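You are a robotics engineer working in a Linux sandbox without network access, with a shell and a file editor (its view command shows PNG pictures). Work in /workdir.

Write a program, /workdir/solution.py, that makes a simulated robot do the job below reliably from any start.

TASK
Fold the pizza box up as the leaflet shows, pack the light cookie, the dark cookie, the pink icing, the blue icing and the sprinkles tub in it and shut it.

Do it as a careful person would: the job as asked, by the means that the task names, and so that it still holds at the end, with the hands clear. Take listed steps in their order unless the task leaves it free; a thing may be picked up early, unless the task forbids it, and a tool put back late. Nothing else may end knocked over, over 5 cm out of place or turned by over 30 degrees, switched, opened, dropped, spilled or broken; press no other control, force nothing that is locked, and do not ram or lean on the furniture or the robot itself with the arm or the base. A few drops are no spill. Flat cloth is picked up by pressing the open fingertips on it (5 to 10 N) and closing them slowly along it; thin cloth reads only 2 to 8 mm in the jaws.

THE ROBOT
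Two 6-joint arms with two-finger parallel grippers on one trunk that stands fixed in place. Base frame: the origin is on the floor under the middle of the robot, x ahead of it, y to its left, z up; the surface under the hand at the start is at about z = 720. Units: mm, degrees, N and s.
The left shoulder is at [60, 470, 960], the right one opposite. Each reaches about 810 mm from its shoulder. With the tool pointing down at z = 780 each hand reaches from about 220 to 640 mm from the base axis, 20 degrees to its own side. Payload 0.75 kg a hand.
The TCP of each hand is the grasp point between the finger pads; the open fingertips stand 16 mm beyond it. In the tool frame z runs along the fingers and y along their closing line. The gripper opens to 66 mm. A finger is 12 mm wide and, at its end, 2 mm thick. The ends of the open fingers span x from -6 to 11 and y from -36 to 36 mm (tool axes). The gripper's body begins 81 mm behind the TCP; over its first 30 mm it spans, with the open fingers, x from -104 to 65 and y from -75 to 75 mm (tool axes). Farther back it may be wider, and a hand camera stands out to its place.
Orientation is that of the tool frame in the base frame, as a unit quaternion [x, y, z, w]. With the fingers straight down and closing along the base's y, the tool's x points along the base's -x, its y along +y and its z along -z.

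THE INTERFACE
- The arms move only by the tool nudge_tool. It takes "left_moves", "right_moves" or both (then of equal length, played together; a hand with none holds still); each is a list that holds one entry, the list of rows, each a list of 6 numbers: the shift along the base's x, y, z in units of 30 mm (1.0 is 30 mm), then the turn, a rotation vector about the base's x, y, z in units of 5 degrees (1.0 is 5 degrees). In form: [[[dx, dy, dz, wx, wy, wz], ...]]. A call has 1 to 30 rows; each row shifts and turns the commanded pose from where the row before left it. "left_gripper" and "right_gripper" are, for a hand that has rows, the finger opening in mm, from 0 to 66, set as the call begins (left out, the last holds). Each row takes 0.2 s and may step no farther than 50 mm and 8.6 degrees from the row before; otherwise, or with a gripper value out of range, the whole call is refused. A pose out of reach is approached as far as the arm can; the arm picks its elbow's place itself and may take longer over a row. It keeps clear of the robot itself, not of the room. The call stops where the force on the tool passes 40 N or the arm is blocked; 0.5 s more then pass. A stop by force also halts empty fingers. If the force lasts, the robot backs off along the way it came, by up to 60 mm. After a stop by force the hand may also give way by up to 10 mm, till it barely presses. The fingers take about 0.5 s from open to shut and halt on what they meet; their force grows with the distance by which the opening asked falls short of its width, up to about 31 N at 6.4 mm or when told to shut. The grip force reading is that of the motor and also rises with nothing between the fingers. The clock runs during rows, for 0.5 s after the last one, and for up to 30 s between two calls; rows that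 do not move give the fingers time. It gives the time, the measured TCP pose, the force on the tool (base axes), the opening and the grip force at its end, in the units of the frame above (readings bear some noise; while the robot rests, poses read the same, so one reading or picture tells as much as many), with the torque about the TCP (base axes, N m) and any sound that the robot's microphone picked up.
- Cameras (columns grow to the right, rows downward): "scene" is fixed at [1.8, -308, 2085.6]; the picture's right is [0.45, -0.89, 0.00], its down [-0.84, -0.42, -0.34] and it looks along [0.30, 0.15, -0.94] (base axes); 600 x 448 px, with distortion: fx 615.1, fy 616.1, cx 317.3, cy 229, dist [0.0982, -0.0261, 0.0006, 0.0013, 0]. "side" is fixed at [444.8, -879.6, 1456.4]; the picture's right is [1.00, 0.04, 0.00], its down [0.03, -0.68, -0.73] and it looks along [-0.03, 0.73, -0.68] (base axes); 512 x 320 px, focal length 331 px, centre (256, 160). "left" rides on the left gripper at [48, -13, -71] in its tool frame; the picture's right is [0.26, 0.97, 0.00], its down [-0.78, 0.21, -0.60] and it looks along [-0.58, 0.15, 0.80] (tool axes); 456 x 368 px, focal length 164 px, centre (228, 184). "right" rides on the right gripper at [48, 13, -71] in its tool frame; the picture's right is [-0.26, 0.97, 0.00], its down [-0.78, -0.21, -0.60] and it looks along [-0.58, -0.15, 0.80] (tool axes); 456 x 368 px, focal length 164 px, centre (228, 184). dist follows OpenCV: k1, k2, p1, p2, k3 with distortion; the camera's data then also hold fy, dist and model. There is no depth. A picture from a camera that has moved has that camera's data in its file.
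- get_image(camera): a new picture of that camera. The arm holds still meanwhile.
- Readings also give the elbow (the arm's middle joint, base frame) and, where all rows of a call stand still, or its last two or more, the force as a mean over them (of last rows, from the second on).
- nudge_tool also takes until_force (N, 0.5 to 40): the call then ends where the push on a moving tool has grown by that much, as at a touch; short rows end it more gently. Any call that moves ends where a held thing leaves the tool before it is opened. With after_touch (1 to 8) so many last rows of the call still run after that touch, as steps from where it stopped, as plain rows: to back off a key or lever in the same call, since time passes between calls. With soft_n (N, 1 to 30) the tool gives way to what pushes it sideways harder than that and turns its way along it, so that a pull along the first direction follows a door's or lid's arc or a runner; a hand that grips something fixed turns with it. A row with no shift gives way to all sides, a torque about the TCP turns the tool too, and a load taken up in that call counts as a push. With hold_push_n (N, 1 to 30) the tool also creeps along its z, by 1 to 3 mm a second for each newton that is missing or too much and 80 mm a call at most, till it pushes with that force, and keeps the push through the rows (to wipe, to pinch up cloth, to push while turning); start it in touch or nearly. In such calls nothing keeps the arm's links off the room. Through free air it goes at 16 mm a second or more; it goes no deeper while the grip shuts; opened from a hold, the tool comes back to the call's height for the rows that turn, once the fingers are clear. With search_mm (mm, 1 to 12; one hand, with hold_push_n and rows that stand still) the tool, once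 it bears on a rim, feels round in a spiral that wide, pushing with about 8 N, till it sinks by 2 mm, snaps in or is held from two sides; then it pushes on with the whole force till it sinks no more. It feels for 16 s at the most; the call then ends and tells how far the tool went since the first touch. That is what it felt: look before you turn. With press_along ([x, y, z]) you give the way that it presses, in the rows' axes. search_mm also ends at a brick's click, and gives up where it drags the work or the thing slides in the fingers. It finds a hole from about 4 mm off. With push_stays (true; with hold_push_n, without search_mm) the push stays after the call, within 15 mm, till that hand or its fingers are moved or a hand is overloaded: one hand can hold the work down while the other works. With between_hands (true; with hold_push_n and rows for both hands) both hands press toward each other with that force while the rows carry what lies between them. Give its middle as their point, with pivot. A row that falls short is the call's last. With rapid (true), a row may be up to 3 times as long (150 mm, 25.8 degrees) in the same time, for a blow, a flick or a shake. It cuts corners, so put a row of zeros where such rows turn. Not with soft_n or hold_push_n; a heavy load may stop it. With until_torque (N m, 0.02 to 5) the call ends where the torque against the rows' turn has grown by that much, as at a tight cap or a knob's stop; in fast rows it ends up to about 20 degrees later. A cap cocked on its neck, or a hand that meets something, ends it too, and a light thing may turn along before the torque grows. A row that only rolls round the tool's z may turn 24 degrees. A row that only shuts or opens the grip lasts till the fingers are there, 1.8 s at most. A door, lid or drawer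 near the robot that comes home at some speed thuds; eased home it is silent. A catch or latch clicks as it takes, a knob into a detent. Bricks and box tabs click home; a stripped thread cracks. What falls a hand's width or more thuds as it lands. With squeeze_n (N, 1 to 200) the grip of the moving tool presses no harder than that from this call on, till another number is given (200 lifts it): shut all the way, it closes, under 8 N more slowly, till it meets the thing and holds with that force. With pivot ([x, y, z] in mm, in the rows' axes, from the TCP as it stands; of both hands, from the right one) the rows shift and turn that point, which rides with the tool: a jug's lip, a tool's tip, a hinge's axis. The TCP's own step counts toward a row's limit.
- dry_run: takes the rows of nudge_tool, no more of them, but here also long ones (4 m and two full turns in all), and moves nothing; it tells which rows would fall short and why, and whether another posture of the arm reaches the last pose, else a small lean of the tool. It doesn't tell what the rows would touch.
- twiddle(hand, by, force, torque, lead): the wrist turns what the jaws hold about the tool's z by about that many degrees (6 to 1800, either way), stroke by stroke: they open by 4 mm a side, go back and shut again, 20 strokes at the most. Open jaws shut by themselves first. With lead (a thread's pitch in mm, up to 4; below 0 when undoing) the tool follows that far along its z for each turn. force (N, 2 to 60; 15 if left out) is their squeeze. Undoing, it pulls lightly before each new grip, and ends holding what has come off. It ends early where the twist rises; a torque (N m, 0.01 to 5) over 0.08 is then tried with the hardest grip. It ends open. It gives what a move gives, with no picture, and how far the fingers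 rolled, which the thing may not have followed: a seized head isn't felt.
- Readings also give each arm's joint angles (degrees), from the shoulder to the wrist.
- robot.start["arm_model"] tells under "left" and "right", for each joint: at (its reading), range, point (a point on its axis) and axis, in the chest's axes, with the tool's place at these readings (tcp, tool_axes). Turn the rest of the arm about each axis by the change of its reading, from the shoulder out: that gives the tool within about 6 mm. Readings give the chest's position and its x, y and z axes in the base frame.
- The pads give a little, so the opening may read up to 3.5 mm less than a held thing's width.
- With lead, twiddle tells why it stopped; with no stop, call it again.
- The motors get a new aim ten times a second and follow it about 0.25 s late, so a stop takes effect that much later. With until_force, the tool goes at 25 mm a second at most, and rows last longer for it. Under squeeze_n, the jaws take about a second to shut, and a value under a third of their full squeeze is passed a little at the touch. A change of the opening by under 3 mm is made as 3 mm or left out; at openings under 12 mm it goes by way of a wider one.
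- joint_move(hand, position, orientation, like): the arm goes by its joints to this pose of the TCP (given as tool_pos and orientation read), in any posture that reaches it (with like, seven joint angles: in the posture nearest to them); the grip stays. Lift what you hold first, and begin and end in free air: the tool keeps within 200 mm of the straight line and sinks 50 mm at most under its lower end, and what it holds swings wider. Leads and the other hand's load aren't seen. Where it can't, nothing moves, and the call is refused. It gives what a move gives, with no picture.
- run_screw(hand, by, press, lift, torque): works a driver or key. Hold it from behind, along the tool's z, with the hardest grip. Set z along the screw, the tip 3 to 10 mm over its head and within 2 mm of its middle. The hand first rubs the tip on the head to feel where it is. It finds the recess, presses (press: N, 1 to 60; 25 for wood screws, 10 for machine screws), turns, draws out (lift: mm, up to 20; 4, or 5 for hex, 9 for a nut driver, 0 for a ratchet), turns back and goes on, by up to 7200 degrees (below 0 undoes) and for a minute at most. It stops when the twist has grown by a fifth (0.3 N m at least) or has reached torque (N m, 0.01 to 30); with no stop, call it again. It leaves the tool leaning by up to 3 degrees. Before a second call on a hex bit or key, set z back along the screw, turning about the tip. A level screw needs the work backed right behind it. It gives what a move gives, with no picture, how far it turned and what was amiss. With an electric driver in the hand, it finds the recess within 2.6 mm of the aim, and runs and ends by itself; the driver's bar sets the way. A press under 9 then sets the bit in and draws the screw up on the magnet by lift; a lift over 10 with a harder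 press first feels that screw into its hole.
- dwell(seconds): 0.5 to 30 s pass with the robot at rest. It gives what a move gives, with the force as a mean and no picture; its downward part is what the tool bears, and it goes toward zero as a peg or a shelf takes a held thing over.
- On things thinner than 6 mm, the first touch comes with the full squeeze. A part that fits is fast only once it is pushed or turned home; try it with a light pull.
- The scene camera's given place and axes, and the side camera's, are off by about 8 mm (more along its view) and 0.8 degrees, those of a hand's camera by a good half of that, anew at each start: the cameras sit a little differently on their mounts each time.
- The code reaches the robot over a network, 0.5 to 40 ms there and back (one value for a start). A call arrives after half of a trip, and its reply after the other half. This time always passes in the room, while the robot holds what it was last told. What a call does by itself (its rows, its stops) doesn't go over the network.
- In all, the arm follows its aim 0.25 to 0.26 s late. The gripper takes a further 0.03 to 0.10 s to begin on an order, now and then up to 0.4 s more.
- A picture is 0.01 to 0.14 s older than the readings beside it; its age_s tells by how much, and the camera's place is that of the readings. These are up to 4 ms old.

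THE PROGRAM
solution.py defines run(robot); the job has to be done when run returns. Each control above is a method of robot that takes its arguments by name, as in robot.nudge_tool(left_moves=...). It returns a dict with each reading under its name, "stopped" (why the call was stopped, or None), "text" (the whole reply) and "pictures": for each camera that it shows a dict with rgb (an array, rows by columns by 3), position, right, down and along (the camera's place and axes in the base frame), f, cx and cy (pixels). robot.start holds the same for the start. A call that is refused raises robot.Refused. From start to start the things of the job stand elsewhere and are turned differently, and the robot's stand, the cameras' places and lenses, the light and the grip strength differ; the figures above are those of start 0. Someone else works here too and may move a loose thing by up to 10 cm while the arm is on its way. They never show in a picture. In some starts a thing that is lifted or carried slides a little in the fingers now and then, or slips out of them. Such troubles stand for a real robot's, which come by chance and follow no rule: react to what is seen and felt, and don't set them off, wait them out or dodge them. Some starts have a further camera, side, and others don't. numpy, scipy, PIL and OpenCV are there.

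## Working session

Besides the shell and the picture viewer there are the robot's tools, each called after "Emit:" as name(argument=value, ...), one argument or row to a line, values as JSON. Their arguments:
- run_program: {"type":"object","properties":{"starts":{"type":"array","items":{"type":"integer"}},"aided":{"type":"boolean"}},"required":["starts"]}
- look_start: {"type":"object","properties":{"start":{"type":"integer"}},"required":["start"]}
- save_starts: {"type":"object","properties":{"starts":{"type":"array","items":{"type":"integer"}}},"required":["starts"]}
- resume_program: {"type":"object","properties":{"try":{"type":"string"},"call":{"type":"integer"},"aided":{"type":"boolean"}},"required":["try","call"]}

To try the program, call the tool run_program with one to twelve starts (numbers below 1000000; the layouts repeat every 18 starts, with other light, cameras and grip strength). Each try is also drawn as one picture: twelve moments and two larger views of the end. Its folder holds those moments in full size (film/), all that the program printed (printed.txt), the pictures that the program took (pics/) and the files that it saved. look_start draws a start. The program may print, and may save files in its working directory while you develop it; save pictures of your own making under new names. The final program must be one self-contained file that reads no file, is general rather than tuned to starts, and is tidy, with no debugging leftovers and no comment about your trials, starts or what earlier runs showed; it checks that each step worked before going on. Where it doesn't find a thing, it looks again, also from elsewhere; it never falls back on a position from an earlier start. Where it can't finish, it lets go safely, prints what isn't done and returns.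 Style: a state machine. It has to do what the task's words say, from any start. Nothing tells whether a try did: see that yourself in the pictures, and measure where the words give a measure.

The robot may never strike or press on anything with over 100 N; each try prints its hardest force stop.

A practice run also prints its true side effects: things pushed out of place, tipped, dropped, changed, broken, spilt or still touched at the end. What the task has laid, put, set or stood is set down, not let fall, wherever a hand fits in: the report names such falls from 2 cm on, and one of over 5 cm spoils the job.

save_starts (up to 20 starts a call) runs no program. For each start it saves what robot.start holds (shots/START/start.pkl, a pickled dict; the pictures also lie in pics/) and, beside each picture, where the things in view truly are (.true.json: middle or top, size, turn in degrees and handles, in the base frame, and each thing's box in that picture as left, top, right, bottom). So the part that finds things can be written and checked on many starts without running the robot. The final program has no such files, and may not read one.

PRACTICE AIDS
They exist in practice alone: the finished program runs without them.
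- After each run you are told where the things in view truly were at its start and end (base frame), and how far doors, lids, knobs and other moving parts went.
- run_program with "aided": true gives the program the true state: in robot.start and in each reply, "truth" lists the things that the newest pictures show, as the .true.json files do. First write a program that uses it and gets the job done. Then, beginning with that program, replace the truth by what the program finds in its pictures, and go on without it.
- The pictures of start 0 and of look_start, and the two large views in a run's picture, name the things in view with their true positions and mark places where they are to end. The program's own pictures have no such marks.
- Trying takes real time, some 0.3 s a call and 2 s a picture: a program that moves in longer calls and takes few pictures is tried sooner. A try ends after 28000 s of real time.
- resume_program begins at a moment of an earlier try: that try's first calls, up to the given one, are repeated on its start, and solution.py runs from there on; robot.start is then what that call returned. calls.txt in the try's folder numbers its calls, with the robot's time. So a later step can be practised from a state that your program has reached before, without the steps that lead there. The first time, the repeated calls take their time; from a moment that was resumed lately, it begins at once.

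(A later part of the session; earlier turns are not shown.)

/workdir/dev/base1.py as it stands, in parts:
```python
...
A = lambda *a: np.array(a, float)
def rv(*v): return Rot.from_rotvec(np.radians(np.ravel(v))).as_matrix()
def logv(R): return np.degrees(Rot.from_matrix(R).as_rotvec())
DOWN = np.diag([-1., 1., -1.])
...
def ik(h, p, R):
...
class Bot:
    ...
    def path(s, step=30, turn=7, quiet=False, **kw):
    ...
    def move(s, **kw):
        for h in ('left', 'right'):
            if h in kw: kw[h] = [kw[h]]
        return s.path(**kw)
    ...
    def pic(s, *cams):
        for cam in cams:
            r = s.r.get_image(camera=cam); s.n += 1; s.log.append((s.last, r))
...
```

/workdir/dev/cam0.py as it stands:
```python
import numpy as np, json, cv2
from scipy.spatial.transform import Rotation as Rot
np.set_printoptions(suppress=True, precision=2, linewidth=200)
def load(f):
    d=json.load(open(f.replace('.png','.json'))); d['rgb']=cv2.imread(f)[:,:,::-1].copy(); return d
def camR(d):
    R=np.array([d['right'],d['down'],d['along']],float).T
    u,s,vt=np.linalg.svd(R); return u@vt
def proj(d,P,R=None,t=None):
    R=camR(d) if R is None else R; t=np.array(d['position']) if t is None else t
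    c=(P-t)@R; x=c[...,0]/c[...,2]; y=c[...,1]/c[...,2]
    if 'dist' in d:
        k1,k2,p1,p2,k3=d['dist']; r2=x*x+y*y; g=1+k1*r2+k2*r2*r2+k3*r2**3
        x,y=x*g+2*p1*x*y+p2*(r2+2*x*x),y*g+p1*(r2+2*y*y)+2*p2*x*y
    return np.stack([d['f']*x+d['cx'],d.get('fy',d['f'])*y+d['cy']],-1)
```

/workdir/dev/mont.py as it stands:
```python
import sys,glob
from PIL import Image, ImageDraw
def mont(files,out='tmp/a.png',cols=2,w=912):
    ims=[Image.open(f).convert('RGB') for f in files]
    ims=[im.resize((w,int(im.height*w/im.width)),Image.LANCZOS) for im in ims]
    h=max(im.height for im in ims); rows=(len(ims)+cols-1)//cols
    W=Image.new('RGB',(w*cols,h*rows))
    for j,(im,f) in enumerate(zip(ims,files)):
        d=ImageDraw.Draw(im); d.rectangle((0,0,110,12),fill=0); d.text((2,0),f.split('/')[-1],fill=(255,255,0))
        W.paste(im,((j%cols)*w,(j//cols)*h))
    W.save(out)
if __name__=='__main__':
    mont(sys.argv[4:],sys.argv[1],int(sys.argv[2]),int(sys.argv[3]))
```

```bash
cd /workdir; cat > tmp/j.py <<'E'
import sys; sys.path.insert(0,'dev')
from base1 import *
from scipy.optimize import least_squares
np.set_printoptions(precision=2)
for st in [13,1,10]:
  sc,rec=pickle.load(open(f'runs/004_start{st}/log.pkl','rb'))
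  d=pickle.load(open(f'shots/{st}/start.pkl','rb'))
  for h in ['right','left']:
    print(st,h,d[h+'_tool_pos'],'start rot off (tool)',logv(DOWN.T@Rot.from_quat(d[h+'_orientation']).as_matrix()),d[h+'_ft_force'])
    rr=[x for x in rec if x[0]==h and x[3] is not None]
    def res(x,show=False):
        out=[];prev=None
        for _,c,r,im in rr:
            qc=ik(h,c[0]+x[:3],c[1]@rv(x[3:6])); qk=ik(h,A(*r[h+'_tool_pos']),Rot.from_quat(r[h+'_orientation']).as_matrix())
            if prev is not None:
                dq=qc-prev
                e=qk-qc+np.tanh(dq/2)*x[6:12]-A(0,x[12],x[13],0,x[14],0)
                out.append(e)
            prev=qc
        return np.array(out).ravel()
    s=least_squares(res,np.zeros(15)); print('   off',s.x[:6],'fric',s.x[6:12],'sag',s.x[12:],'rms',s.fun.reshape(-1,6).std(0))
E
python3 tmp/j.py
```

```text
13 right [286.9, -38.5, 1009.7] start rot off (tool) [ 0.69  0.34 -0.11] [-0.1, -0.2, -0.4]
   off [ 1.69 -1.31 11.37 -1.11 -0.73  0.  ] fric [0.24 1.15 0.7  0.34 0.42 0.33] sag [ 1.22  0.35 -0.07] rms [0.15 0.28 0.27 0.2  0.21 0.27]
13 left [351.9, 225.5, 1036.7] start rot off (tool) [-0.34  0.46  0.  ] [0.1, -0.7, -0.1]Traceback (most recent call last):
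  File "/workdir/tmp/j.py", line 21, in <module>
    s=least_squares(res,np.zeros(15)); print('   off',s.x[:6],'fric',s.x[6:12],'sag',s.x[12:],'rms',s.fun.reshape(-1,6).std(0))
    return func(*args, **kwargs)
    vector_fun = VectorFunction(
        fun_wrapped,
    ...<6 lines>...
        workers=workers
    )
    self._update_fun()
    ~~~~~~~~~~~~~~~~^^
    self.f = self.fun_wrapped(xp_copy(self.x))
             ~~~~~~~~~~~~~~~~^^^^^^^^^^^^^^^^^
    return np.atleast_1d(self.fun(x))
                         ~~~~~~~~^^^
    return self.f(x, *self.args, **self.kwargs)
           ~~~~~~^^^^^^^^^^^^^^^^^^^^^^^^^^^^^^
  File "/workdir/tmp/j.py", line 16, in res
    dq=qc-prev
       ~~^~~~~
TypeError: unsupported operand type(s) for -: 'NoneType' and 'float'
```

```bash
cd /workdir; cat > dev/fit0.py <<'E'
import sys; sys.path.insert(0,'dev')
from cam0 import *
import pickle, glob
from scipy.ndimage import map_coordinates
A=lambda *a: np.array(a,float)
def rv(*v): return Rot.from_rotvec(np.radians(np.ravel(v))).as_matrix()
def logv(R): return np.degrees(Rot.from_matrix(R).as_rotvec())
HALF=np.array([(0,-199),(33,-199),(33,-202),(66,-202),(66,-199),(86,-199),(88,-151.3),(94.5,-151.3),(94.5,-155),(126,-155),(137,-137),(137,-95),(139.5,-95),(139.5,95),(137,95),(137,131),(126,149),(94.5,149),(88,149),(100,158),(113,173),(125,195),(125,306),(86.5,320),(86.5,327),(80,327),(68,368),(0,368)],float)
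def samples(half=HALF,step=6):
    P=[];T=[];K=[];I=[]
    for sg in (1,-1):
        h=half*[sg,1]
        for i in range(len(h)-1):
            a,b=h[i],h[i+1]; L=np.linalg.norm(b-a)
            if L<11: continue
            n=max(2,int(L/step)); t=(b-a)/L
            for s in np.linspace(3,L-3,n): P.append(a+t*s); T.append(sg*A(t[1],-t[0])); K.append(0); I.append(i)
        for j,(a,b) in enumerate([((33,-91.5),(66,-91.5)),((93,-140),(93,-100)),((93,100),(93,140))]):
            a=A(*a)*[sg,1]; b=A(*b)*[sg,1]; L=np.linalg.norm(b-a); t=(b-a)/L
            for s in np.linspace(0,L,7): P.append(a+t*s); T.append(sg*A(t[1],-t[0])); K.append(1); I.append(100+j)
        for j,(a,b) in enumerate([((90,-85),(90,85)),((5,95),(85,95)),((5,145),(85,145)),((85,155),(85,315)),((5,327),(75,327))]):
            a=A(*a)*[sg,1]; b=A(*b)*[sg,1]; L=np.linalg.norm(b-a); t=(b-a)/L
            for s in np.linspace(0,L,int(L/8)): P.append(a+t*s); T.append(sg*A(t[1],-t[0])); K.append(2); I.append(200+j)
    z=np.zeros((len(P),1)); return np.c_[P,z],np.c_[T,z],np.array(K),np.array(I)
def truepose(st):
    T={}
    for f in glob.glob(f'shots/{st}/pics/*.true.json'):
        for t in json.load(open(f))['things']: T[t['name'][10:]]=t
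    m={'':(0,0),'right side':(115.6,0),'left side':(-115.6,0),'front wall':(0,-120.7),'wall top':(0,-148),'inner wall':(0,-174.9),'back wall':(0,120.7),'right front ear':(115.4,-122.4),'left front ear':(-115.4,-122.4),'right back ear':(115.3,120.5),'left back ear':(-115.3,120.5)}
    a=np.array([m[k] for k in m if k in T and 'centre' in T[k]]); b=np.array([T[k]['centre'][:2] for k in m if k in T and 'centre' in T[k]])
    H=(a-a.mean(0)).T@(b-b.mean(0)); th=np.arctan2(H[0,1]-H[1,0],H[0,0]+H[1,1]); R=rv(0,0,np.degrees(th))
    return np.r_[b.mean(0)-R[:2,:2]@a.mean(0),723],R
def pnp(d,c,Rb,R0=None,t0=None,S=None,draw=None,ranges=(24,24,12,6,3,2,2)):
    P,N,K,I=S or samples(); P=P@Rb.T+c; N=N@Rb.T
    R=camR(d) if R0 is None else R0; t=A(*d['position']) if t0 is None else t0
    g=d['rgb'].astype(np.float32).min(2); H,W=g.shape
    dark=cv2.dilate(cv2.erode((d['rgb'].max(2)<75).astype(np.uint8),np.ones((5,5))),np.ones((11,11)))
    gs=np.log(cv2.GaussianBlur(g,(0,0),0.8)+20)
    Rg,tg=R.copy(),t.copy(); xs=np.zeros(6)
    for rg in ranges:
        dep=(P-t)@R[:,2]; u=proj(d,P,R,t); tn=proj(d,P+np.cross(N,[0,0,1]),R,t)-u; n=np.c_[-tn[:,1],tn[:,0]]; n/=np.linalg.norm(n,axis=1)[:,None]
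        o=((proj(d,P+N,R,t)-u)*n).sum(1); n*=np.sign(o)[:,None]; ppm=np.abs(o)
        s=np.arange(-rg-3,rg+3.1,0.5); q=u[:,None]+n[:,None]*s[None,:,None]-0.5
        pr=map_coordinates(gs,[q[...,1],q[...,0]],order=1,mode='nearest'); dk=map_coordinates(dark,[q[...,1],q[...,0]],order=0,cval=1)
        e=np.where((K==0)[:,None],pr[:,4:-8]-pr[:,8:-4],(pr[:,:-12]+pr[:,12:])/2-pr[:,6:-6]); e[dk[:,6:-6]>0]=0
        e=np.minimum(e,0.15)*np.exp(-0.5*(s[6:-6]/rg)**2)+e*0.05 if rg>3 else e
        j=np.clip(e.argmax(1),1,e.shape[1]-2); ar=np.arange(len(j)); a,b,cc=e[ar,j-1],e[ar,j],e[ar,j+1]
        off=s[6:-6][j]+0.5*np.clip(0.5*(a-cc)/np.minimum(a-2*b+cc,-1e-6),-1,1)
        ok=(dep>20)&(b>np.where(K==2,0.025,0.07))&(ppm>0.15)&((K==0)|(rg<=6))&(dk[ar,j+6]==0)
        tgt=u+n*off[:,None]
        if ok.sum()<10: return None
        def pose(x): return rv(x[3:])@Rg, tg+x[:3]+(rv(x[3:])-np.eye(3))@(-Rg[:,2]*100)
        def f(x): return ((proj(d,P[ok],*pose(x))-tgt[ok])*n[ok]).sum(1)
        for it in range(5):
            r=f(xs); J=np.stack([(f(xs+0.01*np.eye(6)[k])-r)/0.01 for k in range(6)],1)
            sc=max(0.4,rg/4*0.7**it); w=1/(1+(r/sc)**2)/sc**2
            Pr=np.diag([1/8.**2]*3+[1/4.**2]*3)*(5 if rg>6 else 1)
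            Hs=J.T@(J*w[:,None])+Pr; xs=xs-np.linalg.solve(Hs,J.T@(w*r)+Pr@xs)
        R,t=pose(xs)
    r=f(xs)
    if draw:
        im=cv2.resize(d['rgb'][:,:,::-1],None,fx=2,fy=2)
        for p,k,dd in zip(proj(d,P,R,t),ok,dep):
            if dd>20 and abs(p).max()<2000: cv2.circle(im,tuple(int(x) for x in p*2),1,(0,255,0) if k else (0,0,255),-1)
        cv2.imwrite(draw,im)
    return dict(R=R,t=t,n=int((abs(r)<1).sum()),tot=int(ok.sum()),rms=np.sqrt(np.mean(r[abs(r)<1]**2)),cov=np.linalg.inv(Hs),r=r/ppm[ok],I=I[ok],rp=r,ppm=ppm[ok])
E
cat > tmp/p.py <<'E'
import sys; sys.path.insert(0,'dev')
from fit0 import *
out={};res={}
for st in [13,1,10]:
    sc,rec=pickle.load(open(f'runs/004_start{st}/log.pkl','rb')); c,Rb=truepose(st)
    out[st]=[]
    for i,(h,cmd,r,im) in enumerate(rec):
        if im is None: continue
        o=pnp(im,c,Rb,draw=f'tmp/f{i}.png' if st==13 and i%7==0 else None)
        if o is None: print(st,i,'fail'); continue
        p=A(*r[h+'_tool_pos']); R=Rot.from_quat(r[h+'_orientation']).as_matrix()
        D=o['R']@camR(im).T; pt=o['t']+D@(p-im['position'])
        out[st].append((h,cmd,r,o,pt,D@R))
        if st==13 and (i%7<2): print(st,i,h,o['n'],o['tot'],round(o['rms'],2),'dp',pt-p,'dR',logv(D),'tool',R.T@(pt-p),R.T@logv(D),np.sqrt(np.diag(o['cov']))[:3].max().round(1))
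        if o['n']>0.75*o['tot']:
            for k,rr,rp,pm in zip(o['I'],o['r'],o['rp'],o['ppm']):
                if abs(rp)<2 and pm>0.5: res.setdefault(k,[]).append(rr)
pickle.dump(out,open('tmp/pnp.pkl','wb'))
for k in sorted(res): print(k,HALF[k:k+2].ravel() if k<100 else '',len(res[k]),round(-np.median(res[k]),2))
E
python3 tmp/p.py; python3 dev/mont.py tmp/a.png 3 600 tmp/f0.png tmp/f7.png tmp/f14.png tmp/f21.png tmp/f28.png tmp/f84.png
```

```text
13 0 right 188 217 0.49 dp [13.66 36.91  1.45] dR [3.03 0.32 1.33] tool [-13.58  36.95  -1.34] [-3.02  0.33 -1.35] 0.5
13 1 right 194 207 0.48 dp [12.44 39.01  0.14] dR [2.74 0.45 1.46] tool [-13.92  38.01  -6.18] [-2.6   0.13 -1.75] 0.5
13 7 right 81 113 0.48 dp [1.07 2.8  3.19] dR [-1.76 -3.26 -3.11] tool [-2.82 -0.91 -3.23] [3.28 1.59 3.18] 0.6
13 8 right 79 115 0.44 dp [ 3.18  1.18 10.33] dR [-1.13 -3.91 -1.86] tool [ -3.14  -2.29 -10.15] [4.15 1.25 1.14] 0.6
13 14 right 242 264 0.45 dp [ 9.23 41.11  0.91] dR [2.1  1.72 0.96] tool [41.06  9.36 -1.65] [ 1.69  2.11 -0.97] 0.4
13 15 right 214 228 0.38 dp [ 8.07 39.4   0.76] dR [2.2  1.6  0.78] tool [39.25  6.3  -6.2 ] [ 1.57  2.12 -1.02] 0.4
13 21 right 82 113 0.4 dp [15.65 15.16  2.06] dR [2.34 0.71 0.98] tool [-13.2   15.4   -8.22] [-1.7   0.76 -1.86] 0.5
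13 22 right 118 169 0.46 dp [ 9.86 30.48  7.44] dR [ 3.19 -0.6   1.21] tool [ 2.22 31.66 -8.63] [-2.17  0.12 -2.7 ] 0.6
13 28 right 74 84 0.41 dp [12.22 -0.76  4.49] dR [-1.4  -2.13 -4.13] tool [-11.95  -2.46  -4.6 ] [ 2.56 -3.27  2.5 ] 1.1
13 29 right 54 72 0.36 dp [18.16  8.28  7.95] dR [-1.74 -1.86 -2.85] tool [-18.79   9.29  -4.69] [ 1.85 -2.99  1.5 ] 0.9
13 35 right 176 202 0.38 dp [17.3  42.22 -3.02] dR [1.85 0.64 0.09] tool [-39.33  14.99 -17.88] [-1.67 -0.94 -0.41] 0.4
13 36 right 98 107 0.34 dp [15.85 20.73  0.77] dR [3.36 0.82 1.37] tool [-23.8   -2.99 -10.29] [-2.12 -2.81 -1.22] 0.6
13 78 left 155 191 0.41 dp [-8.22 20.62  7.49] dR [-0.8   1.11  9.29] tool [20.69 -8.19 -7.32] [ 1.11 -0.98 -9.27] 0.8
13 84 left 159 191 0.45 dp [-5.54 22.2   7.88] dR [-1.05  1.48  9.24] tool [22.46 -5.71 -6.97] [ 1.78 -1.41 -9.14] 0.6
13 85 left 99 134 0.3 dp [-2.15 -5.51 17.46] dR [-1.68  3.25  8.67] tool [ -3.67  -4.87 -17.4 ] [ 3.68  0.02 -8.66] 0.8
13 91 left 101 125 0.33 dp [-2.42 -6.95 17.88] dR [-1.52  3.08  8.93] tool [ -3.99  -5.66 -18.05] [ 3.84  0.14 -8.76] 0.6
13 92 left 96 128 0.37 dp [ 2.47 -2.96 15.68] dR [-1.26  4.46  9.55] tool [ -8.29   0.5  -13.85] [  1.45   0.98 -10.47] 0.6
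13 98 left 100 132 0.39 dp [ 2.29 -4.28 16.14] dR [-1.18  4.39  9.72] tool [ -9.47  -0.42 -13.93] [  1.27   0.98 -10.61] 0.5
13 99 left 237 260 0.41 dp [ 0.45 52.91 16.94] dR [-2.17  3.56  8.46] tool [ 45.99 -26.35 -16.66] [ 1.92 -3.89 -8.37] 0.3
13 105 left 63 112 0.51 dp [ 1.04 10.72  5.43] dR [-2.74 -1.44  5.95] tool [ 9.33 -4.36 -6.27] [-3.16 -1.9  -5.61] 1.2
0 [   0. -199.   33. -199.] 235 -0.05
2 [  33. -202.   66. -202.] 217 -0.06
4 [  66. -199.   86. -199.] 102 0.07
5 [  86.  -199.    88.  -151.3] 442 -0.17
8 [  94.5 -155.   126.  -155. ] 190 -0.21
9 [ 126. -155.  137. -137.] 130 -0.25
10 [ 137. -137.  137.  -95.] 494 0.18
12 [139.5 -95.  139.5  95. ] 2780 -0.22
14 [137.  95. 137. 131.] 505 -0.04
15 [137. 131. 126. 149.] 174 0.01
16 [126.  149.   94.5 149. ] 295 0.16
18 [ 88. 149. 100. 158.] 178 0.27
19 [100. 158. 113. 173.] 241 1.0
20 [113. 173. 125. 195.] 277 0.66
21 [125. 195. 125. 306.] 916 0.26
22 [125.  306.   86.5 320. ] 213 0.17
25 [ 80. 327.  68. 368.] 234 0.09
26 [ 68. 368.   0. 368.] 231 -0.73
100  665 -0.09
101  732 0.21
102  693 -0.63
200  2413 0.73
201  603 -1.51
202  655 -0.03
203  1301 0.25
204  264 -0.1
```

View /workdir/tmp/a.png

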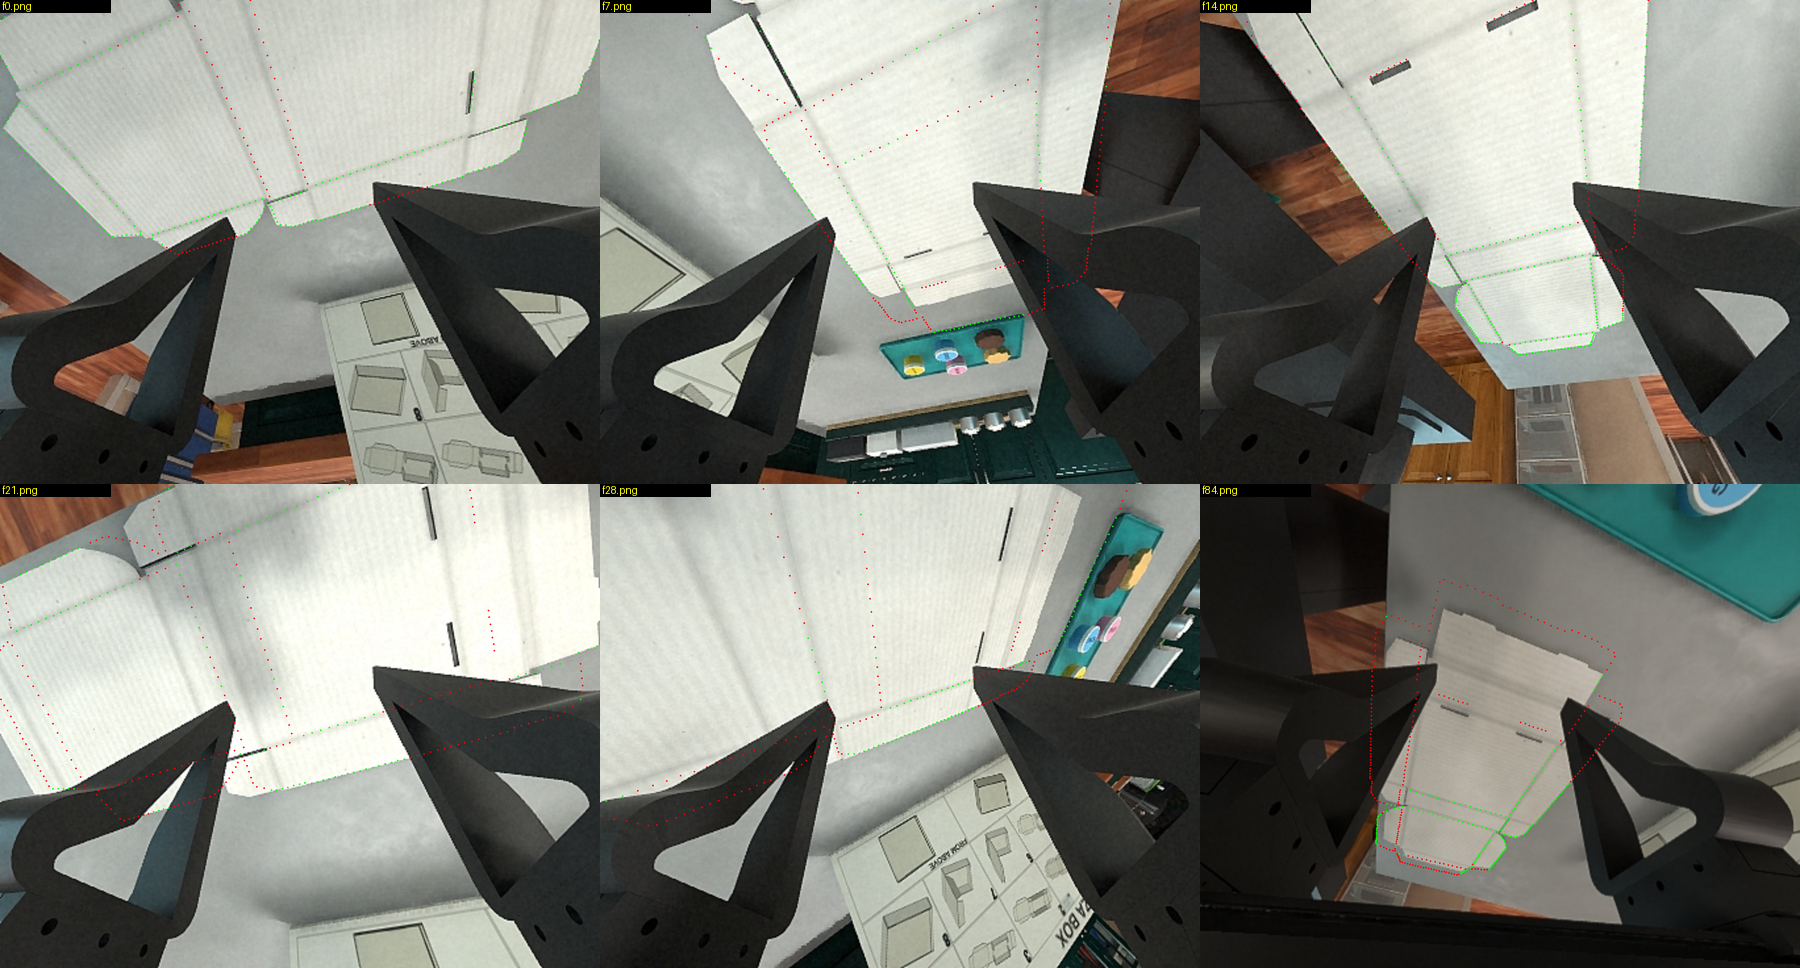

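```bash
cd /workdir; sed -i "s/for t in json.load(open(f))\['things'\]: T\[t\['name'\]\[10:\]\]=t/for t in json.load(open(f))['things']:\n            if t['name'].startswith('pizza'): T[t['name'][10:]]=t/" dev/fit0.py; python3 tmp/p.py
```

```text
13 0 right 193 256 0.44 dp [-4.14  2.22  1.57] dR [ 2.21  0.24 -2.79] tool [ 4.16  2.22 -1.52] [-2.23  0.23  2.77] 0.5
13 1 right 198 260 0.42 dp [-4.94  3.03  1.13] dR [ 2.17  0.26 -2.44] tool [ 4.9   3.13 -1.05] [-2.41  0.45  2.18] 0.4
13 7 right 136 165 0.32 dp [-2.62  2.58  1.79] dR [ 2.61  0.47 -3.48] tool [-2.54  2.72 -1.69] [-0.51 -2.73  3.38] 0.4
13 8 right 77 96 0.41 dp [ -9.39 -24.12   8.39] dR [-2.76 -2.42 -5.31] tool [ 21.25  11.97 -12.06] [3.32 2.44 4.97] 5.1
13 14 right 232 284 0.37 dp [-1.47  3.24  1.11] dR [ 2.    1.84 -3.01] tool [ 3.23 -1.45 -1.19] [1.89 1.98 2.99] 0.3
13 15 right 223 259 0.38 dp [-2.42  3.59  0.62] dR [ 1.93  1.75 -3.07] tool [ 3.37 -2.58 -1.07] [2.23 1.88 2.77] 0.3
13 21 right 184 233 0.49 dp [-1.93  4.21  3.37] dR [ 1.81  0.42 -2.57] tool [ 3.2   4.21 -2.19] [-2.72  0.43  1.58] 0.2
13 22 right 234 276 0.42 dp [-1.15  3.77  4.18] dR [ 1.72  0.56 -2.31] tool [ 3.9   3.25 -2.69] [-2.48  1.03  1.18] 0.2
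13 28 right 38 67 0.5 dp [5.85 0.88 9.06] dR [-5.52 -0.55 -3.86] tool [-7.11  3.2  -7.5 ] [ 5.93 -0.5   3.2 ] 1.5
13 29 right 68 96 0.37 dp [-2.54  7.9  -1.98] dR [-2.33 -4.53 -7.51] tool [0.84 5.38 6.57] [ 2.61 -7.82  3.79] 0.5
13 35 right 179 205 0.4 dp [-4.63  2.45 -3.03] dR [ 1.84  0.6  -4.04] tool [0.68 5.81 1.55] [-3.08  0.39  3.23] 0.4
13 36 right 161 179 0.4 dp [-8.84  0.4  -1.27] dR [ 2.5  -0.01 -3.49] tool [ 4.67  7.62 -0.12] [-2.85 -0.52  3.17] 0.3
13 78 left 304 313 0.43 dp [-3.13 11.9  16.18] dR [-1.99  3.79  4.82] tool [ 11.93  -3.35 -16.11] [ 3.8  -2.06 -4.78] 0.4
13 84 left 296 308 0.44 dp [-1.99 11.15 17.17] dR [-1.86  3.93  4.87] tool [ 11.69  -2.59 -16.73] [ 4.09 -2.03 -4.67] 0.4
13 85 left 231 249 0.32 dp [-5.7  10.58 17.01] dR [-1.93  3.57  4.31] tool [ 12.06   0.04 -16.98] [ 4.07  0.03 -4.3 ] 0.3
13 91 left 218 232 0.3 dp [-5.82  9.61 17.33] dR [-1.82  3.37  4.49] tool [ 12.03  -0.41 -16.78] [ 4.04  0.06 -4.3 ] 0.3
13 92 left 201 229 0.38 dp [-3.74 15.62 14.42] dR [-1.81  4.67  5.01] tool [ 10.43   4.27 -18.41] [ 3.24  0.66 -6.26] 0.3
13 98 left 204 230 0.38 dp [-3.2  15.17 14.38] dR [-2.    4.71  4.93] tool [  9.73   4.49 -18.23] [ 3.36  0.52 -6.24] 0.3
13 99 left 243 268 0.42 dp [ 0.39 12.96 17.32] dR [-2.1   3.45  4.42] tool [ 11.27  -6.6  -17.25] [ 1.91 -3.67 -4.34] 0.3
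13 105 left 252 276 0.4 dp [ 1.86 13.57 17.56] dR [-2.09  3.66  4.62] tool [ 10.99  -5.37 -18.61] [ 1.75 -3.72 -4.71] 0.3
0 [   0. -199.   33. -199.] 769 -0.05
2 [  33. -202.   66. -202.] 731 -0.09
4 [  66. -199.   86. -199.] 410 -0.01
5 [  86.  -199.    88.  -151.3] 913 -0.08
8 [  94.5 -155.   126.  -155. ] 606 -0.17
9 [ 126. -155.  137. -137.] 303 0.02
10 [ 137. -137.  137.  -95.] 750 0.17
12 [139.5 -95.  139.5  95. ] 3803 -0.15
14 [137.  95. 137. 131.] 653 0.06
15 [137. 131. 126. 149.] 242 -0.16
16 [126.  149.   94.5 149. ] 445 -0.1
18 [ 88. 149. 100. 158.] 214 0.47
19 [100. 158. 113. 173.] 256 1.32
20 [113. 173. 125. 195.] 316 0.88
21 [125. 195. 125. 306.] 948 0.35
22 [125.  306.   86.5 320. ] 218 0.18
25 [ 80. 327.  68. 368.] 242 0.09
26 [ 68. 368.   0. 368.] 220 -0.38
100  1462 0.01
101  1134 0.28
102  933 -0.51
200  3156 0.81
201  1155 -1.38
202  1014 0.09
203  1420 0.29
204  277 0.01
```

```bash
cd /workdir; cat > dev/kin0.py <<'E'
import numpy as np
from scipy.spatial.transform import Rotation as Rot
A=lambda *a: np.array(a,float)
def rv(*v): return Rot.from_rotvec(np.radians(np.ravel(v))).as_matrix()
def logv(R): return np.degrees(Rot.from_matrix(R).as_rotvec())
SH = {'left': A(60, 470, 960), 'right': A(60, -470, 960)}
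def Rx(a): c,s=np.cos(np.radians(a)),np.sin(np.radians(a)); return np.array([[1,0,0],[0,c,-s],[0,s,c]])
def Ry(a): c,s=np.cos(np.radians(a)),np.sin(np.radians(a)); return np.array([[c,0,s],[0,1,0],[-s,0,c]])
def Rz(a): c,s=np.cos(np.radians(a)),np.sin(np.radians(a)); return np.array([[c,-s,0],[s,c,0],[0,0,1]])
TM=np.array([[0,0,1],[0,1,0],[-1,0,0.]])
def joints(h,r):
    q=np.delete(A(*r[h+'_joint angles']),2)
    return q*(A(1,1,1,1,1,1) if h=='right' else A(-1,1,1,-1,1,-1))
def fk(h,q,full=False):
    R1=Rz(q[0]); R2=R1@Ry(q[1]); e=SH[h]+R2@A(59.62,0,299.98); R3=R2@Ry(q[2]-90); w=e+R3@A(300,0,0); R4=R3@Rx(q[3]); R5=R4@Ry(q[4]); R6=R5@Rx(q[5])
    p=w+199.8*R6[:,0]
    if full: return p,R6@TM,[SH[h],SH[h],e,w,w,w],[R1[:,2],R2[:,1],R3[:,1],R4[:,0],R5[:,1],R6[:,0]]
    return p,R6@TM
def grav(h,q):
    p,R,O,ax=fk(h,q,True); g=A(0,0,-9.81)/1000
    ms=[(1,0.8,(O[1]*0.3+O[2]*0.7)),(2,0.8,O[2]*0.65+O[3]*0.35),(3,0.32,O[2]*0.15+O[3]*0.85),(4,0.41,O[3]+50*ax[5]),(5,0.45,O[3]+110*ax[5]-12*R[:,0])]
    return A(*[sum(np.cross(c-O[j],m*g)@ax[j] for k,m,c in ms if k>=j) for j in range(6)])
E
cat > tmp/k.py <<'E'
import sys; sys.path.insert(0,'dev')
from fit0 import *
from kin0 import *
from scipy.optimize import least_squares
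CAM={}
def campose(h,q,x,sg,mode):
    g=grav(h,q)
    qq=q+x[:6]+(x[12:18]*g if mode>0 else 0)+(x[18:24]*sg if mode>1 else 0)+(x[24:30]*np.tanh(g/0.02) if mode>2 else 0)
    p,R=fk(h,qq); t,Rc=CAM[h]
    return R@rv(x[9:12])@Rc, p+R@(t+x[6:9])
ALL={}
for st in [13,1,10]:
    sc,rec=pickle.load(open(f'runs/004_start{st}/log.pkl','rb')); c,Rb=truepose(st)
    for h in ['right','left']:
        D=[];prev=None
        for hh,cmd,r,im in rec:
            if hh!=h: continue
            q=joints(h,r); sg=np.tanh((q-prev)/1) if prev is not None else np.zeros(6); prev=q
            if im is None: continue
            p=A(*r[h+'_tool_pos']); R=Rot.from_quat(r[h+'_orientation']).as_matrix()
            CAM[h]=(R.T@(im['position']-p),R.T@camR(im)); D.append([q,sg,im,pnp(im,c,Rb)])
        x=np.zeros(30)
        for it,mode in enumerate([0,0,0,1,2,3]):
            G=[d for d in D if d[3] and d[3]['n']>120 and d[3]['n']>0.7*d[3]['tot']]
            def res(x):
                o=[]
                for q,sg,im,f in G:
                    R,t=campose(h,q,x,sg,mode); Dd=f['R']@R.T
                    o.append(np.r_[f['t']-t+(Dd-np.eye(3))@(R[:,2]*100),logv(Dd)*4])
                return np.r_[np.ravel(o),x[:6]/3,x[6:9]/4,x[9:12]/0.5,x[12:]/2]
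            s=least_squares(res,x,loss='soft_l1'); x=s.x
            if it<2:
                for d in D: d[3]=pnp(d[2],c,Rb,*campose(h,d[0],x,d[1],mode),ranges=(10,6,3,2,2))
            else:
                e=s.fun[:-30].reshape(-1,6); print(st,h,mode,len(G),'rms',e.std(0)/A(1,1,1,4,4,4),'off',x[:6],'cam',x[6:12],*[x[12+6*k:18+6*k] for k in range(mode)])
        ALL[st,h]=([(d[0],d[1],d[3]) for d in G],CAM[h])
pickle.dump(ALL,open('tmp/all.pkl','wb'))
print(CAM)
E
python3 tmp/k.py
```

```text
13 right 0 36 rms [1.86 1.   0.84 0.15 0.38 0.36] off [-0.71 -0.61  0.51  2.88 -0.52  1.05] cam [ 0.52  1.74  1.25  0.58 -0.35  0.01]
13 right 1 36 rms [1.88 0.98 0.74 0.16 0.39 0.35] off [-0.72 -0.92  0.55  2.88 -0.49  1.05] cam [ 0.51  1.77  1.45  0.58 -0.34  0.01] [ 0.    0.04 -0.01  0.31 -0.04  0.56]
13 right 2 36 rms [1.87 1.   0.74 0.17 0.38 0.35] off [-0.72 -0.93  0.51  2.88 -0.5   1.07] cam [ 0.5   1.78  1.44  0.58 -0.34  0.01] [-0.    0.04 -0.    0.22 -0.09  0.51] [-0.02 -0.02 -0.03 -0.06 -0.03 -0.14]
13 right 3 36 rms [1.88 0.95 0.74 0.17 0.38 0.36] off [-0.72 -0.68  0.31  2.88 -0.47  1.06] cam [ 0.54  1.74  1.62  0.59 -0.32  0.01] [ 0.    0.04  0.01  0.81 -0.03  0.25] [-0.02 -0.02 -0.03 -0.07 -0.03 -0.13] [-0.   -0.3   0.14 -0.09 -0.    0.12]
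13 left 0 28 rms [1.22 0.61 0.88 0.19 0.33 0.17] off [ 1.8  -1.27  1.65 -4.29 -0.07 -1.84] cam [  7.06  -3.1  -12.24   0.14   0.04  -0.02]
13 left 1 28 rms [1.22 0.62 0.87 0.14 0.3  0.16] off [ 1.81 -2.11  0.47 -4.24  0.1  -1.87] cam [ 6.66 -3.02 -9.66  0.23 -0.05 -0.02] [0.   0.05 0.3  1.19 1.18 0.49]
13 left 2 28 rms [1.22 0.64 0.84 0.14 0.29 0.14] off [ 1.81 -2.01  0.89 -4.23  0.11 -1.87] cam [ 6.79 -3.07 -9.64  0.23 -0.03 -0.02] [-0.    0.04  0.19  0.99  1.26  0.38] [-0.02  0.01 -0.02 -0.05 -0.03 -0.08]
13 left 3 28 rms [1.23 0.69 0.84 0.13 0.28 0.12] off [ 1.81 -1.48  0.68 -4.22  0.23 -1.86] cam [ 6.82 -3.04 -9.04  0.24 -0.08 -0.02] [0.   0.05 0.14 0.98 1.15 0.01] [-0.02  0.01 -0.02 -0.05 -0.03 -0.04] [ 0.   -0.62  0.3   0.03  0.07  0.39]
1 right 0 35 rms [1.17 1.07 1.09 0.25 0.33 0.18] off [-1.73 -0.44  0.29  4.15  0.73  1.79] cam [-5.22 -3.24  3.3   0.54 -0.35  0.07]
1 right 1 35 rms [1.14 1.08 0.99 0.24 0.35 0.18] off [-1.73 -0.68  0.28  4.15  0.68  1.79] cam [-5.21 -3.22  3.15  0.53 -0.34  0.07] [-0.    0.03  0.01 -0.13 -0.32  0.07]
1 right 2 35 rms [1.15 1.02 0.96 0.23 0.35 0.17] off [-1.72 -0.65  0.18  4.15  0.63  1.78] cam [-5.25 -3.26  2.83  0.51 -0.34  0.07] [-0.    0.03  0.05 -0.23 -0.53 -0.06] [-0.07 -0.02 -0.01 -0.05 -0.04  0.  ]
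1 right 3 35 rms [1.16 1.04 0.94 0.22 0.34 0.16] off [-1.72 -0.41  0.15  4.14  0.59  1.78] cam [-5.29 -3.19  2.6   0.49 -0.35  0.06] [-0.    0.02  0.04 -1.19 -0.47  0.1 ] [-0.07 -0.02 -0.01 -0.04 -0.04 -0.01] [-0.   -0.18  0.07  0.13 -0.03 -0.1 ]
1 left 0 28 rms [0.41 0.45 0.6  0.12 0.13 0.23] off [-0.88  0.04 -0.31  2.13 -0.52  2.11] cam [ 6.39 -2.69 -6.66  0.04  0.24  0.07]
1 left 1 28 rms [0.41 0.43 0.6  0.11 0.12 0.24] off [-0.9  -0.25  0.79  2.14 -0.44  2.1 ] cam [ 6.44 -2.6  -6.32  0.04  0.19  0.07] [-0.    0.03 -0.28  0.35  0.26  0.57]
1 left 2 28 rms [0.41 0.42 0.58 0.11 0.11 0.22] off [-0.89 -0.41  0.58  2.13 -0.48  2.12] cam [ 6.46 -2.66 -6.54  0.03  0.22  0.07] [ 0.    0.04 -0.23  0.03  0.1   0.53] [-0.02 -0.04 -0.05 -0.06 -0.04 -0.09]
1 left 3 28 rms [0.41 0.39 0.59 0.11 0.12 0.19] off [-0.89 -0.35  0.39  2.1  -0.37  2.16] cam [ 6.51 -2.61 -6.09 -0.    0.19  0.07] [-0.    0.05 -0.24  0.13  0.02  0.02] [-0.02 -0.04 -0.05 -0.06 -0.04 -0.04] [-0.   -0.15  0.17  0.03  0.03  0.62]
10 right 0 40 rms [1.52 1.39 1.11 0.34 0.4  0.33] off [-0.09  1.39 -1.74 -1.71  2.51  0.78] cam [ 3.59  3.44 -4.13  0.01 -0.5  -0.  ]
10 right 1 40 rms [1.42 1.08 0.84 0.47 0.29 0.17] off [-0.08  2.47 -1.58 -1.71  2.55  0.77] cam [ 3.64  3.49 -4.89  0.07 -0.46 -0.  ] [ 0.   -0.12 -0.07 -2.02  0.22  6.92]
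10 right 2 40 rms [1.46 1.05 0.77 0.46 0.28 0.15] off [-0.07  2.38 -1.62 -1.72  2.5   0.78] cam [ 3.67  3.46 -5.13  0.05 -0.46 -0.  ] [ 0.   -0.1  -0.05 -2.18  0.16  6.42] [-0.07 -0.05 -0.01 -0.07 -0.02 -0.09]
10 right 3 40 rms [1.52 1.08 0.79 0.43 0.27 0.17] off [-0.06  1.57 -1.3  -1.74  2.66  0.82] cam [ 3.77  3.44 -4.27  0.06 -0.43 -0.  ] [-0.   -0.09 -0.01 -0.39  0.87  0.3 ] [-0.06 -0.05 -0.   -0.05 -0.02 -0.07] [ 0.    0.65 -0.55 -0.15 -0.08  0.58]
10 left 0 28 rms [0.99 0.58 0.55 0.11 0.2  0.16] off [ 1.97 -1.12  1.41 -4.35  0.51  4.03] cam [-5.21 -3.05  5.41  0.27  0.11  0.11]
10 left 1 28 rms [0.93 0.55 0.55 0.12 0.18 0.15] off [ 1.99 -1.55  0.12 -4.28  0.54  4.02] cam [-5.5  -3.19  6.65  0.35  0.09  0.11] [-0.    0.03  0.33  0.11  0.75 -0.07]
10 left 2 28 rms [0.88 0.55 0.55 0.11 0.19 0.15] off [ 1.99 -1.47  0.24 -4.28  0.5   4.04] cam [-5.47 -3.29  6.37  0.36  0.1   0.11] [ 0.    0.02  0.3  -0.14  0.71 -0.08] [-0.03  0.   -0.01 -0.06 -0.01 -0.03]
10 left 3 28 rms [0.91 0.54 0.55 0.1  0.19 0.15] off [ 2.   -1.04  0.15 -4.26  0.43  4.04] cam [-5.5  -3.41  6.22  0.39  0.12  0.12] [-0.    0.02  0.31  0.32  0.57 -0.  ] [-0.03  0.   -0.01 -0.08 -0.01 -0.04] [-0.   -0.45  0.07 -0.08  0.03 -0.11]
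{'right': (array([ 48.27,  13.24, -71.12]), array([[-0.26, -0.78, -0.58],
       [ 0.97, -0.21, -0.15],
       [-0.  , -0.6 ,  0.8 ]])), 'left': (array([ 48.85, -13.47, -70.17]), array([[ 0.26, -0.78, -0.58],
       [ 0.97,  0.21,  0.15],
       [-0.  , -0.6 ,  0.8 ]]))}
```

```bash
cd /workdir; cat dev/base1.py > solution.py; cat >> solution.py <<'E'
def run(robot):
    b = Bot(robot)
    RL = rv(0,0,-60)@DOWN
    b.move(right=(A(400,-200,900), DOWN), left=(A(330,150,950),RL))
    for g in (66,50,35,20,66):
        b.move(right=b.cmd['right'], left=b.cmd['left'], left_gripper=g, right_gripper=g,quiet=True); robot.dwell(seconds=0.5); b.last=robot.dwell(seconds=0.5); b.pic('right','left')
    RH = rv(0,0,75)@rv(0,-85,0)@DOWN
    for roll,g in [(0,66),(0,0),(90,0),(-90,0),(180,0)]:
        b.move(left=(A(330,150,950),RL),quiet=True)
        b.move(right=(A(385,-30,850), RH@rv(0,0,roll if roll<180 else -170)),right_gripper=g, turn=8)
        b.move(left=(A(390,-5,935),RL)); b.pic('left','scene','side')
        b.move(left=(A(410,-35,1000),RL)); b.pic('left')
    pickle.dump(b.log, open('log.pkl', 'wb'))
E
```

```text
(no output)
```

Emit:
run_program(
  starts=[13],
)

```text
start 13: the program ran to its end; ended at 52 s after 66 calls; force stops 0; side effects: none; picture: runs/005_start13/film.png
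truly, at the start (base frame, mm): pizza box middle [358.0, -161.0, 721.0], turned -180.0 degrees; light cookie middle [331.0, 256.0, 732.0], turned -92.0 degrees; pizza box inside top [358.0, -163.0, 723.0], turned -180.0 degrees; dark cookie middle [341.0, 179.0, 732.0], turned -72.0 degrees; pink icing middle [418.0, 253.0, 735.0], turned -92.0 degrees; blue icing middle [426.0, 176.0, 735.0], turned -92.0 degrees; sprinkles tub middle [500.0, 212.0, 735.0], turned -92.0 degrees; pizza box right front ear middle [242.0, -39.0, 721.0], turned to -0.0 degrees (shut 90.0, open 0.0); pizza box front wall middle [358.0, -40.0, 721.0], turned to -0.0 degrees (shut 90.0, open 0.0); pizza box wall top middle [358.0, -13.0, 721.0], turned to -0.0 degrees (shut 90.0, open 0.0); pizza box inner wall middle [358.0, 14.0, 721.0], turned to 0.0 degrees (shut 90.0, open 0.0); pizza box right side middle [243.0, -162.0, 721.0], turned to 0.0 degrees (shut 90.0, open 0.0); teal party tray middle [412.0, 215.0, 725.0], turned -92.0 degrees; pizza box left front ear middle [473.0, -38.0, 721.0], turned to -0.0 degrees (shut 90.0, open 0.0); pizza box left side middle [474.0, -161.0, 721.0], turned to 0.0 degrees (shut 90.0, open 0.0); pizza box right back ear middle [243.0, -282.0, 721.0], turned to 0.0 degrees (shut 90.0, open 0.0)
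truly, at the end (base frame, mm): pizza box middle [358.0, -161.0, 721.0], turned -180.0 degrees; light cookie middle [331.0, 256.0, 732.0], turned -92.0 degrees; pizza box inside top [358.0, -163.0, 723.0], turned -180.0 degrees; dark cookie middle [341.0, 179.0, 732.0], turned -72.0 degrees; pink icing middle [418.0, 253.0, 735.0], turned -92.0 degrees; blue icing middle [426.0, 176.0, 735.0], turned -92.0 degrees; sprinkles tub middle [500.0, 212.0, 735.0], turned -92.0 degrees; pizza box left side middle [474.0, -161.0, 721.0], turned to 0.0 degrees (shut 90.0, open 0.0); pizza box front wall middle [358.0, -40.0, 721.0], turned to -0.0 degrees (shut 90.0, open 0.0); pizza box left front ear middle [473.0, -38.0, 721.0], turned to -0.0 degrees (shut 90.0, open 0.0); pizza box wall top middle [358.0, -13.0, 721.0], turned to -0.0 degrees (shut 90.0, open 0.0); pizza box inner wall middle [358.0, 14.0, 721.0], turned to 0.0 degrees (shut 90.0, open 0.0); pizza box right side middle [243.0, -162.0, 721.0], turned to 0.0 degrees (shut 90.0, open 0.0); pizza box back wall middle [359.0, -282.0, 721.0], turned to -0.0 degrees (shut 90.0, open 0.0); pizza box left back ear middle [474.0, -281.0, 721.0], turned to 0.0 degrees (shut 90.0, open 0.0); pizza box right front ear middle [242.0, -39.0, 721.0], turned to -0.0 degrees (shut 90.0, open 0.0)
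truly, parts that move: pizza box right front ear turns from 90 (shut) to 0 (open) degrees: -0 at the start, -0 to -0 on the way, -0 at the end; pizza box front wall turns from 90 (shut) to 0 (open) degrees: -0 at the start, -0 to -0 on the way, -0 at the end; pizza box wall top turns from 90 (shut) to 0 (open) degrees: -0 at the start, -0 to -0 on the way, -0 at the end; pizza box inner wall turns from 90 (shut) to 0 (open) degrees: 0 at the start, 0 to 0 on the way, 0 at the end; pizza box right side turns from 90 (shut) to 0 (open) degrees: 0 at the start, 0 to 0 on the way, 0 at the end; pizza box left front ear turns from 90 (shut) to 0 (open) degrees: -0 at the start, -0 to -0 on the way, -0 at the end; pizza box left side turns from 90 (shut) to 0 (open) degrees: 0 at the start, 0 to 0 on the way, 0 at the end; pizza box right back ear turns from 90 (shut) to 0 (open) degrees: 0 at the start, 0 to 0 on the way, 0 at the end
1 left tip [330.4 151.6 940.5] err [0.6 1.8 6.5] [-0.6  0.6  0.4] F [1.1, -1.2, 5.8] gap 66.0 0.0  
1 right tip [ 398.5 -199.1  884.7] err [-1.3  0.9  0.7] [ 0.1  0.6 -0.1] F [8.5, 8.7, 2.1] gap 66.0 0.1  
18 right tip [ 399.7 -110.4  869. ] err [  8.3 -89.2  30.8] [-28.6  37.9 -30.5] F [6.6, 2.5, 0.7] gap 65.8 0.0  
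19 left tip [389.8  -2.  919.4] err [0.  3.1 0.4] [-0.2  0.8 -0. ] F [-14.9, 22.0, -5.1] gap 65.8 0.0  
23 left tip [390.9  -4.  921.9] err [-18.9  31.1 -62.1] [-0.4  0.7 -0. ] F [-6.7, 10.0, -0.5] gap 65.8 0.0  
26 right tip [ 399.1 -109.7  868.8] err [  7.7 -88.6  30.5] [-28.1  37.8 -30.2] F [5.0, 2.8, 0.1] gap 0.0 25.7  
27 left tip [368.6  28.9 856.4] err [-21.2  34.  -62.6] [-0.2  0.8 -0. ] F [-13.1, 19.5, -1.0] gap 65.8 0.1  
31 left tip [391.8  -4.  921.4] err [-18.   31.1 -62.6] [-0.4  0.6 -0. ] F [-7.2, 12.5, -1.3] gap 65.8 0.2  
34 right tip [ 381.4 -107.4  874.8] err [  3.9 -90.5  29.9] [-18.7  41.   33.6] F [-15.2, -5.9, 3.9] gap 0.0 25.5  
35 left tip [368.4  28.8 857. ] err [-21.4  33.9 -62. ] [-0.2  0.8 -0. ] F [-12.5, 19.2, -1.4] gap 65.8 0.0  
39 left tip [391.3  -4.7 920.7] err [-18.5  30.4 -63.3] [-0.4  0.7  0.2] F [-8.0, 11.9, -1.5] gap 65.8 0.0  
42 right tip [ 398.9 -112.5  858.8] err [  6.9 -90.9  20.4] [ 20.9 104.5 -65.1] F [11.0, 9.0, -7.1] gap 0.0 25.8  
43 left tip [369.6  29.4 856.4] err [-20.2  34.5 -62.6] [-0.2  0.8 -0. ] F [-13.5, 18.8, -2.1] gap 65.8 0.1  
47 left tip [392.7  -3.1 922.2] err [-17.1  32.1 -61.8] [-0.6  0.6 -0.2] F [-12.6, 18.0, -3.2] gap 65.8 0.0  
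50 right tip [ 398.6 -113.7  858.7] err [  6.4 -92.1  20.3] [ -72.1 -129.4   67.6] F [9.7, 6.9, -5.2] gap 0.0 26.1  
51 left tip [368.   29.4 858.1] err [-21.8  34.5 -60.9] [-0.4  0.6 -0.3] F [-13.1, 19.2, -1.4] gap 65.8 0.1  
55 left tip [392.   -4.5 923.3] err [-17.8  30.7 -60.7] [-0.7  0.6 -0.3] F [-9.7, 15.2, -2.0] gap 65.8 0.1
```

```bash
cd /workdir; P=runs/005_start13/pics; python3 - <<'E'
import pickle
L=pickle.load(open('runs/005_start13/log.pkl','rb'))
for l,r in L[10::4]: print(l['right_joint angles'], l['text'][-700:].split('right_elbow')[-1][:500].replace('\n','|'))
E
ls $P | grep png | tr '\n' ' '; python3 dev/mont.py tmp/a.png 3 620 $(ls $P/*left.png | tail -n 10 | head -6)
```

```text
[43.5, 14.6, 0.0, 119.3, 63.2, 8.1, -46.9] : [157.0, -378.0, 1235.0]|left joints allow a turn about the tool's z of: [170.0, -180.0]|chest position: [0.0, 0.3, 960.2]|chest axes: [[1.0, 0.0, 0.0], [0.0, 1.0, 0.0], [0.0, 0.0, 1.0]]
[43.6, 14.7, 0.0, 119.6, 66.9, 8.0, -50.6] : [157.0, -378.0, 1235.0]|left joints allow a turn about the tool's z of: [170.0, -180.0]|chest position: [0.0, 0.3, 960.2]|chest axes: [[1.0, 0.0, 0.0], [0.0, 1.0, 0.0], [0.0, 0.0, 1.0]]
[23.6, 41.0, 0.0, 91.6, 72.2, 82.0, 0.9] : [281.8, -373.0, 1147.1]|left joints allow a turn about the tool's z of: [170.0, -180.0]|chest position: [0.0, 0.3, 960.2]|chest axes: [[1.0, 0.0, 0.0], [0.0, 1.0, 0.0], [0.0, 0.0, 1.0]]
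[45.1, 15.6, 0.0, 121.0, 89.8, 3.4, -75.8] : [157.1, -371.9, 1233.1]|left joints allow a turn about the tool's z of: [170.0, -180.0]|chest position: [0.0, 0.3, 960.2]|chest axes: [[1.0, 0.0, 0.0], [0.0, 1.0, 0.0], [0.0, 0.0, 1.0]]
[45.3, 15.4, 0.0, 121.3, 103.2, 2.6, -89.5] : [156.0, -372.9, 1233.1]|left joints allow a turn about the tool's z of: [170.0, -180.0]|chest position: [0.0, 0.3, 960.2]|chest axes: [[1.0, 0.0, 0.0], [0.0, 1.0, 0.0], [0.0, 0.0, 1.0]]
000_left.png 000_right.png 000_scene.png 000_side.png 006_right.png 007_left.png 011_right.png 012_left.png 017_right.png 018_left.png 022_right.png 023_left.png 028_right.png 029_left.png 034_left.png 035_scene.png 036_side.png 038_left.png 043_left.png 044_scene.png 045_side.png 047_left.png 052_left.png 053_scene.png 054_side.png 056_left.png 061_left.png 062_scene.png 063_side.png 065_left.png 070_left.png 071_scene.png 072_side.png 074_left.png 
```

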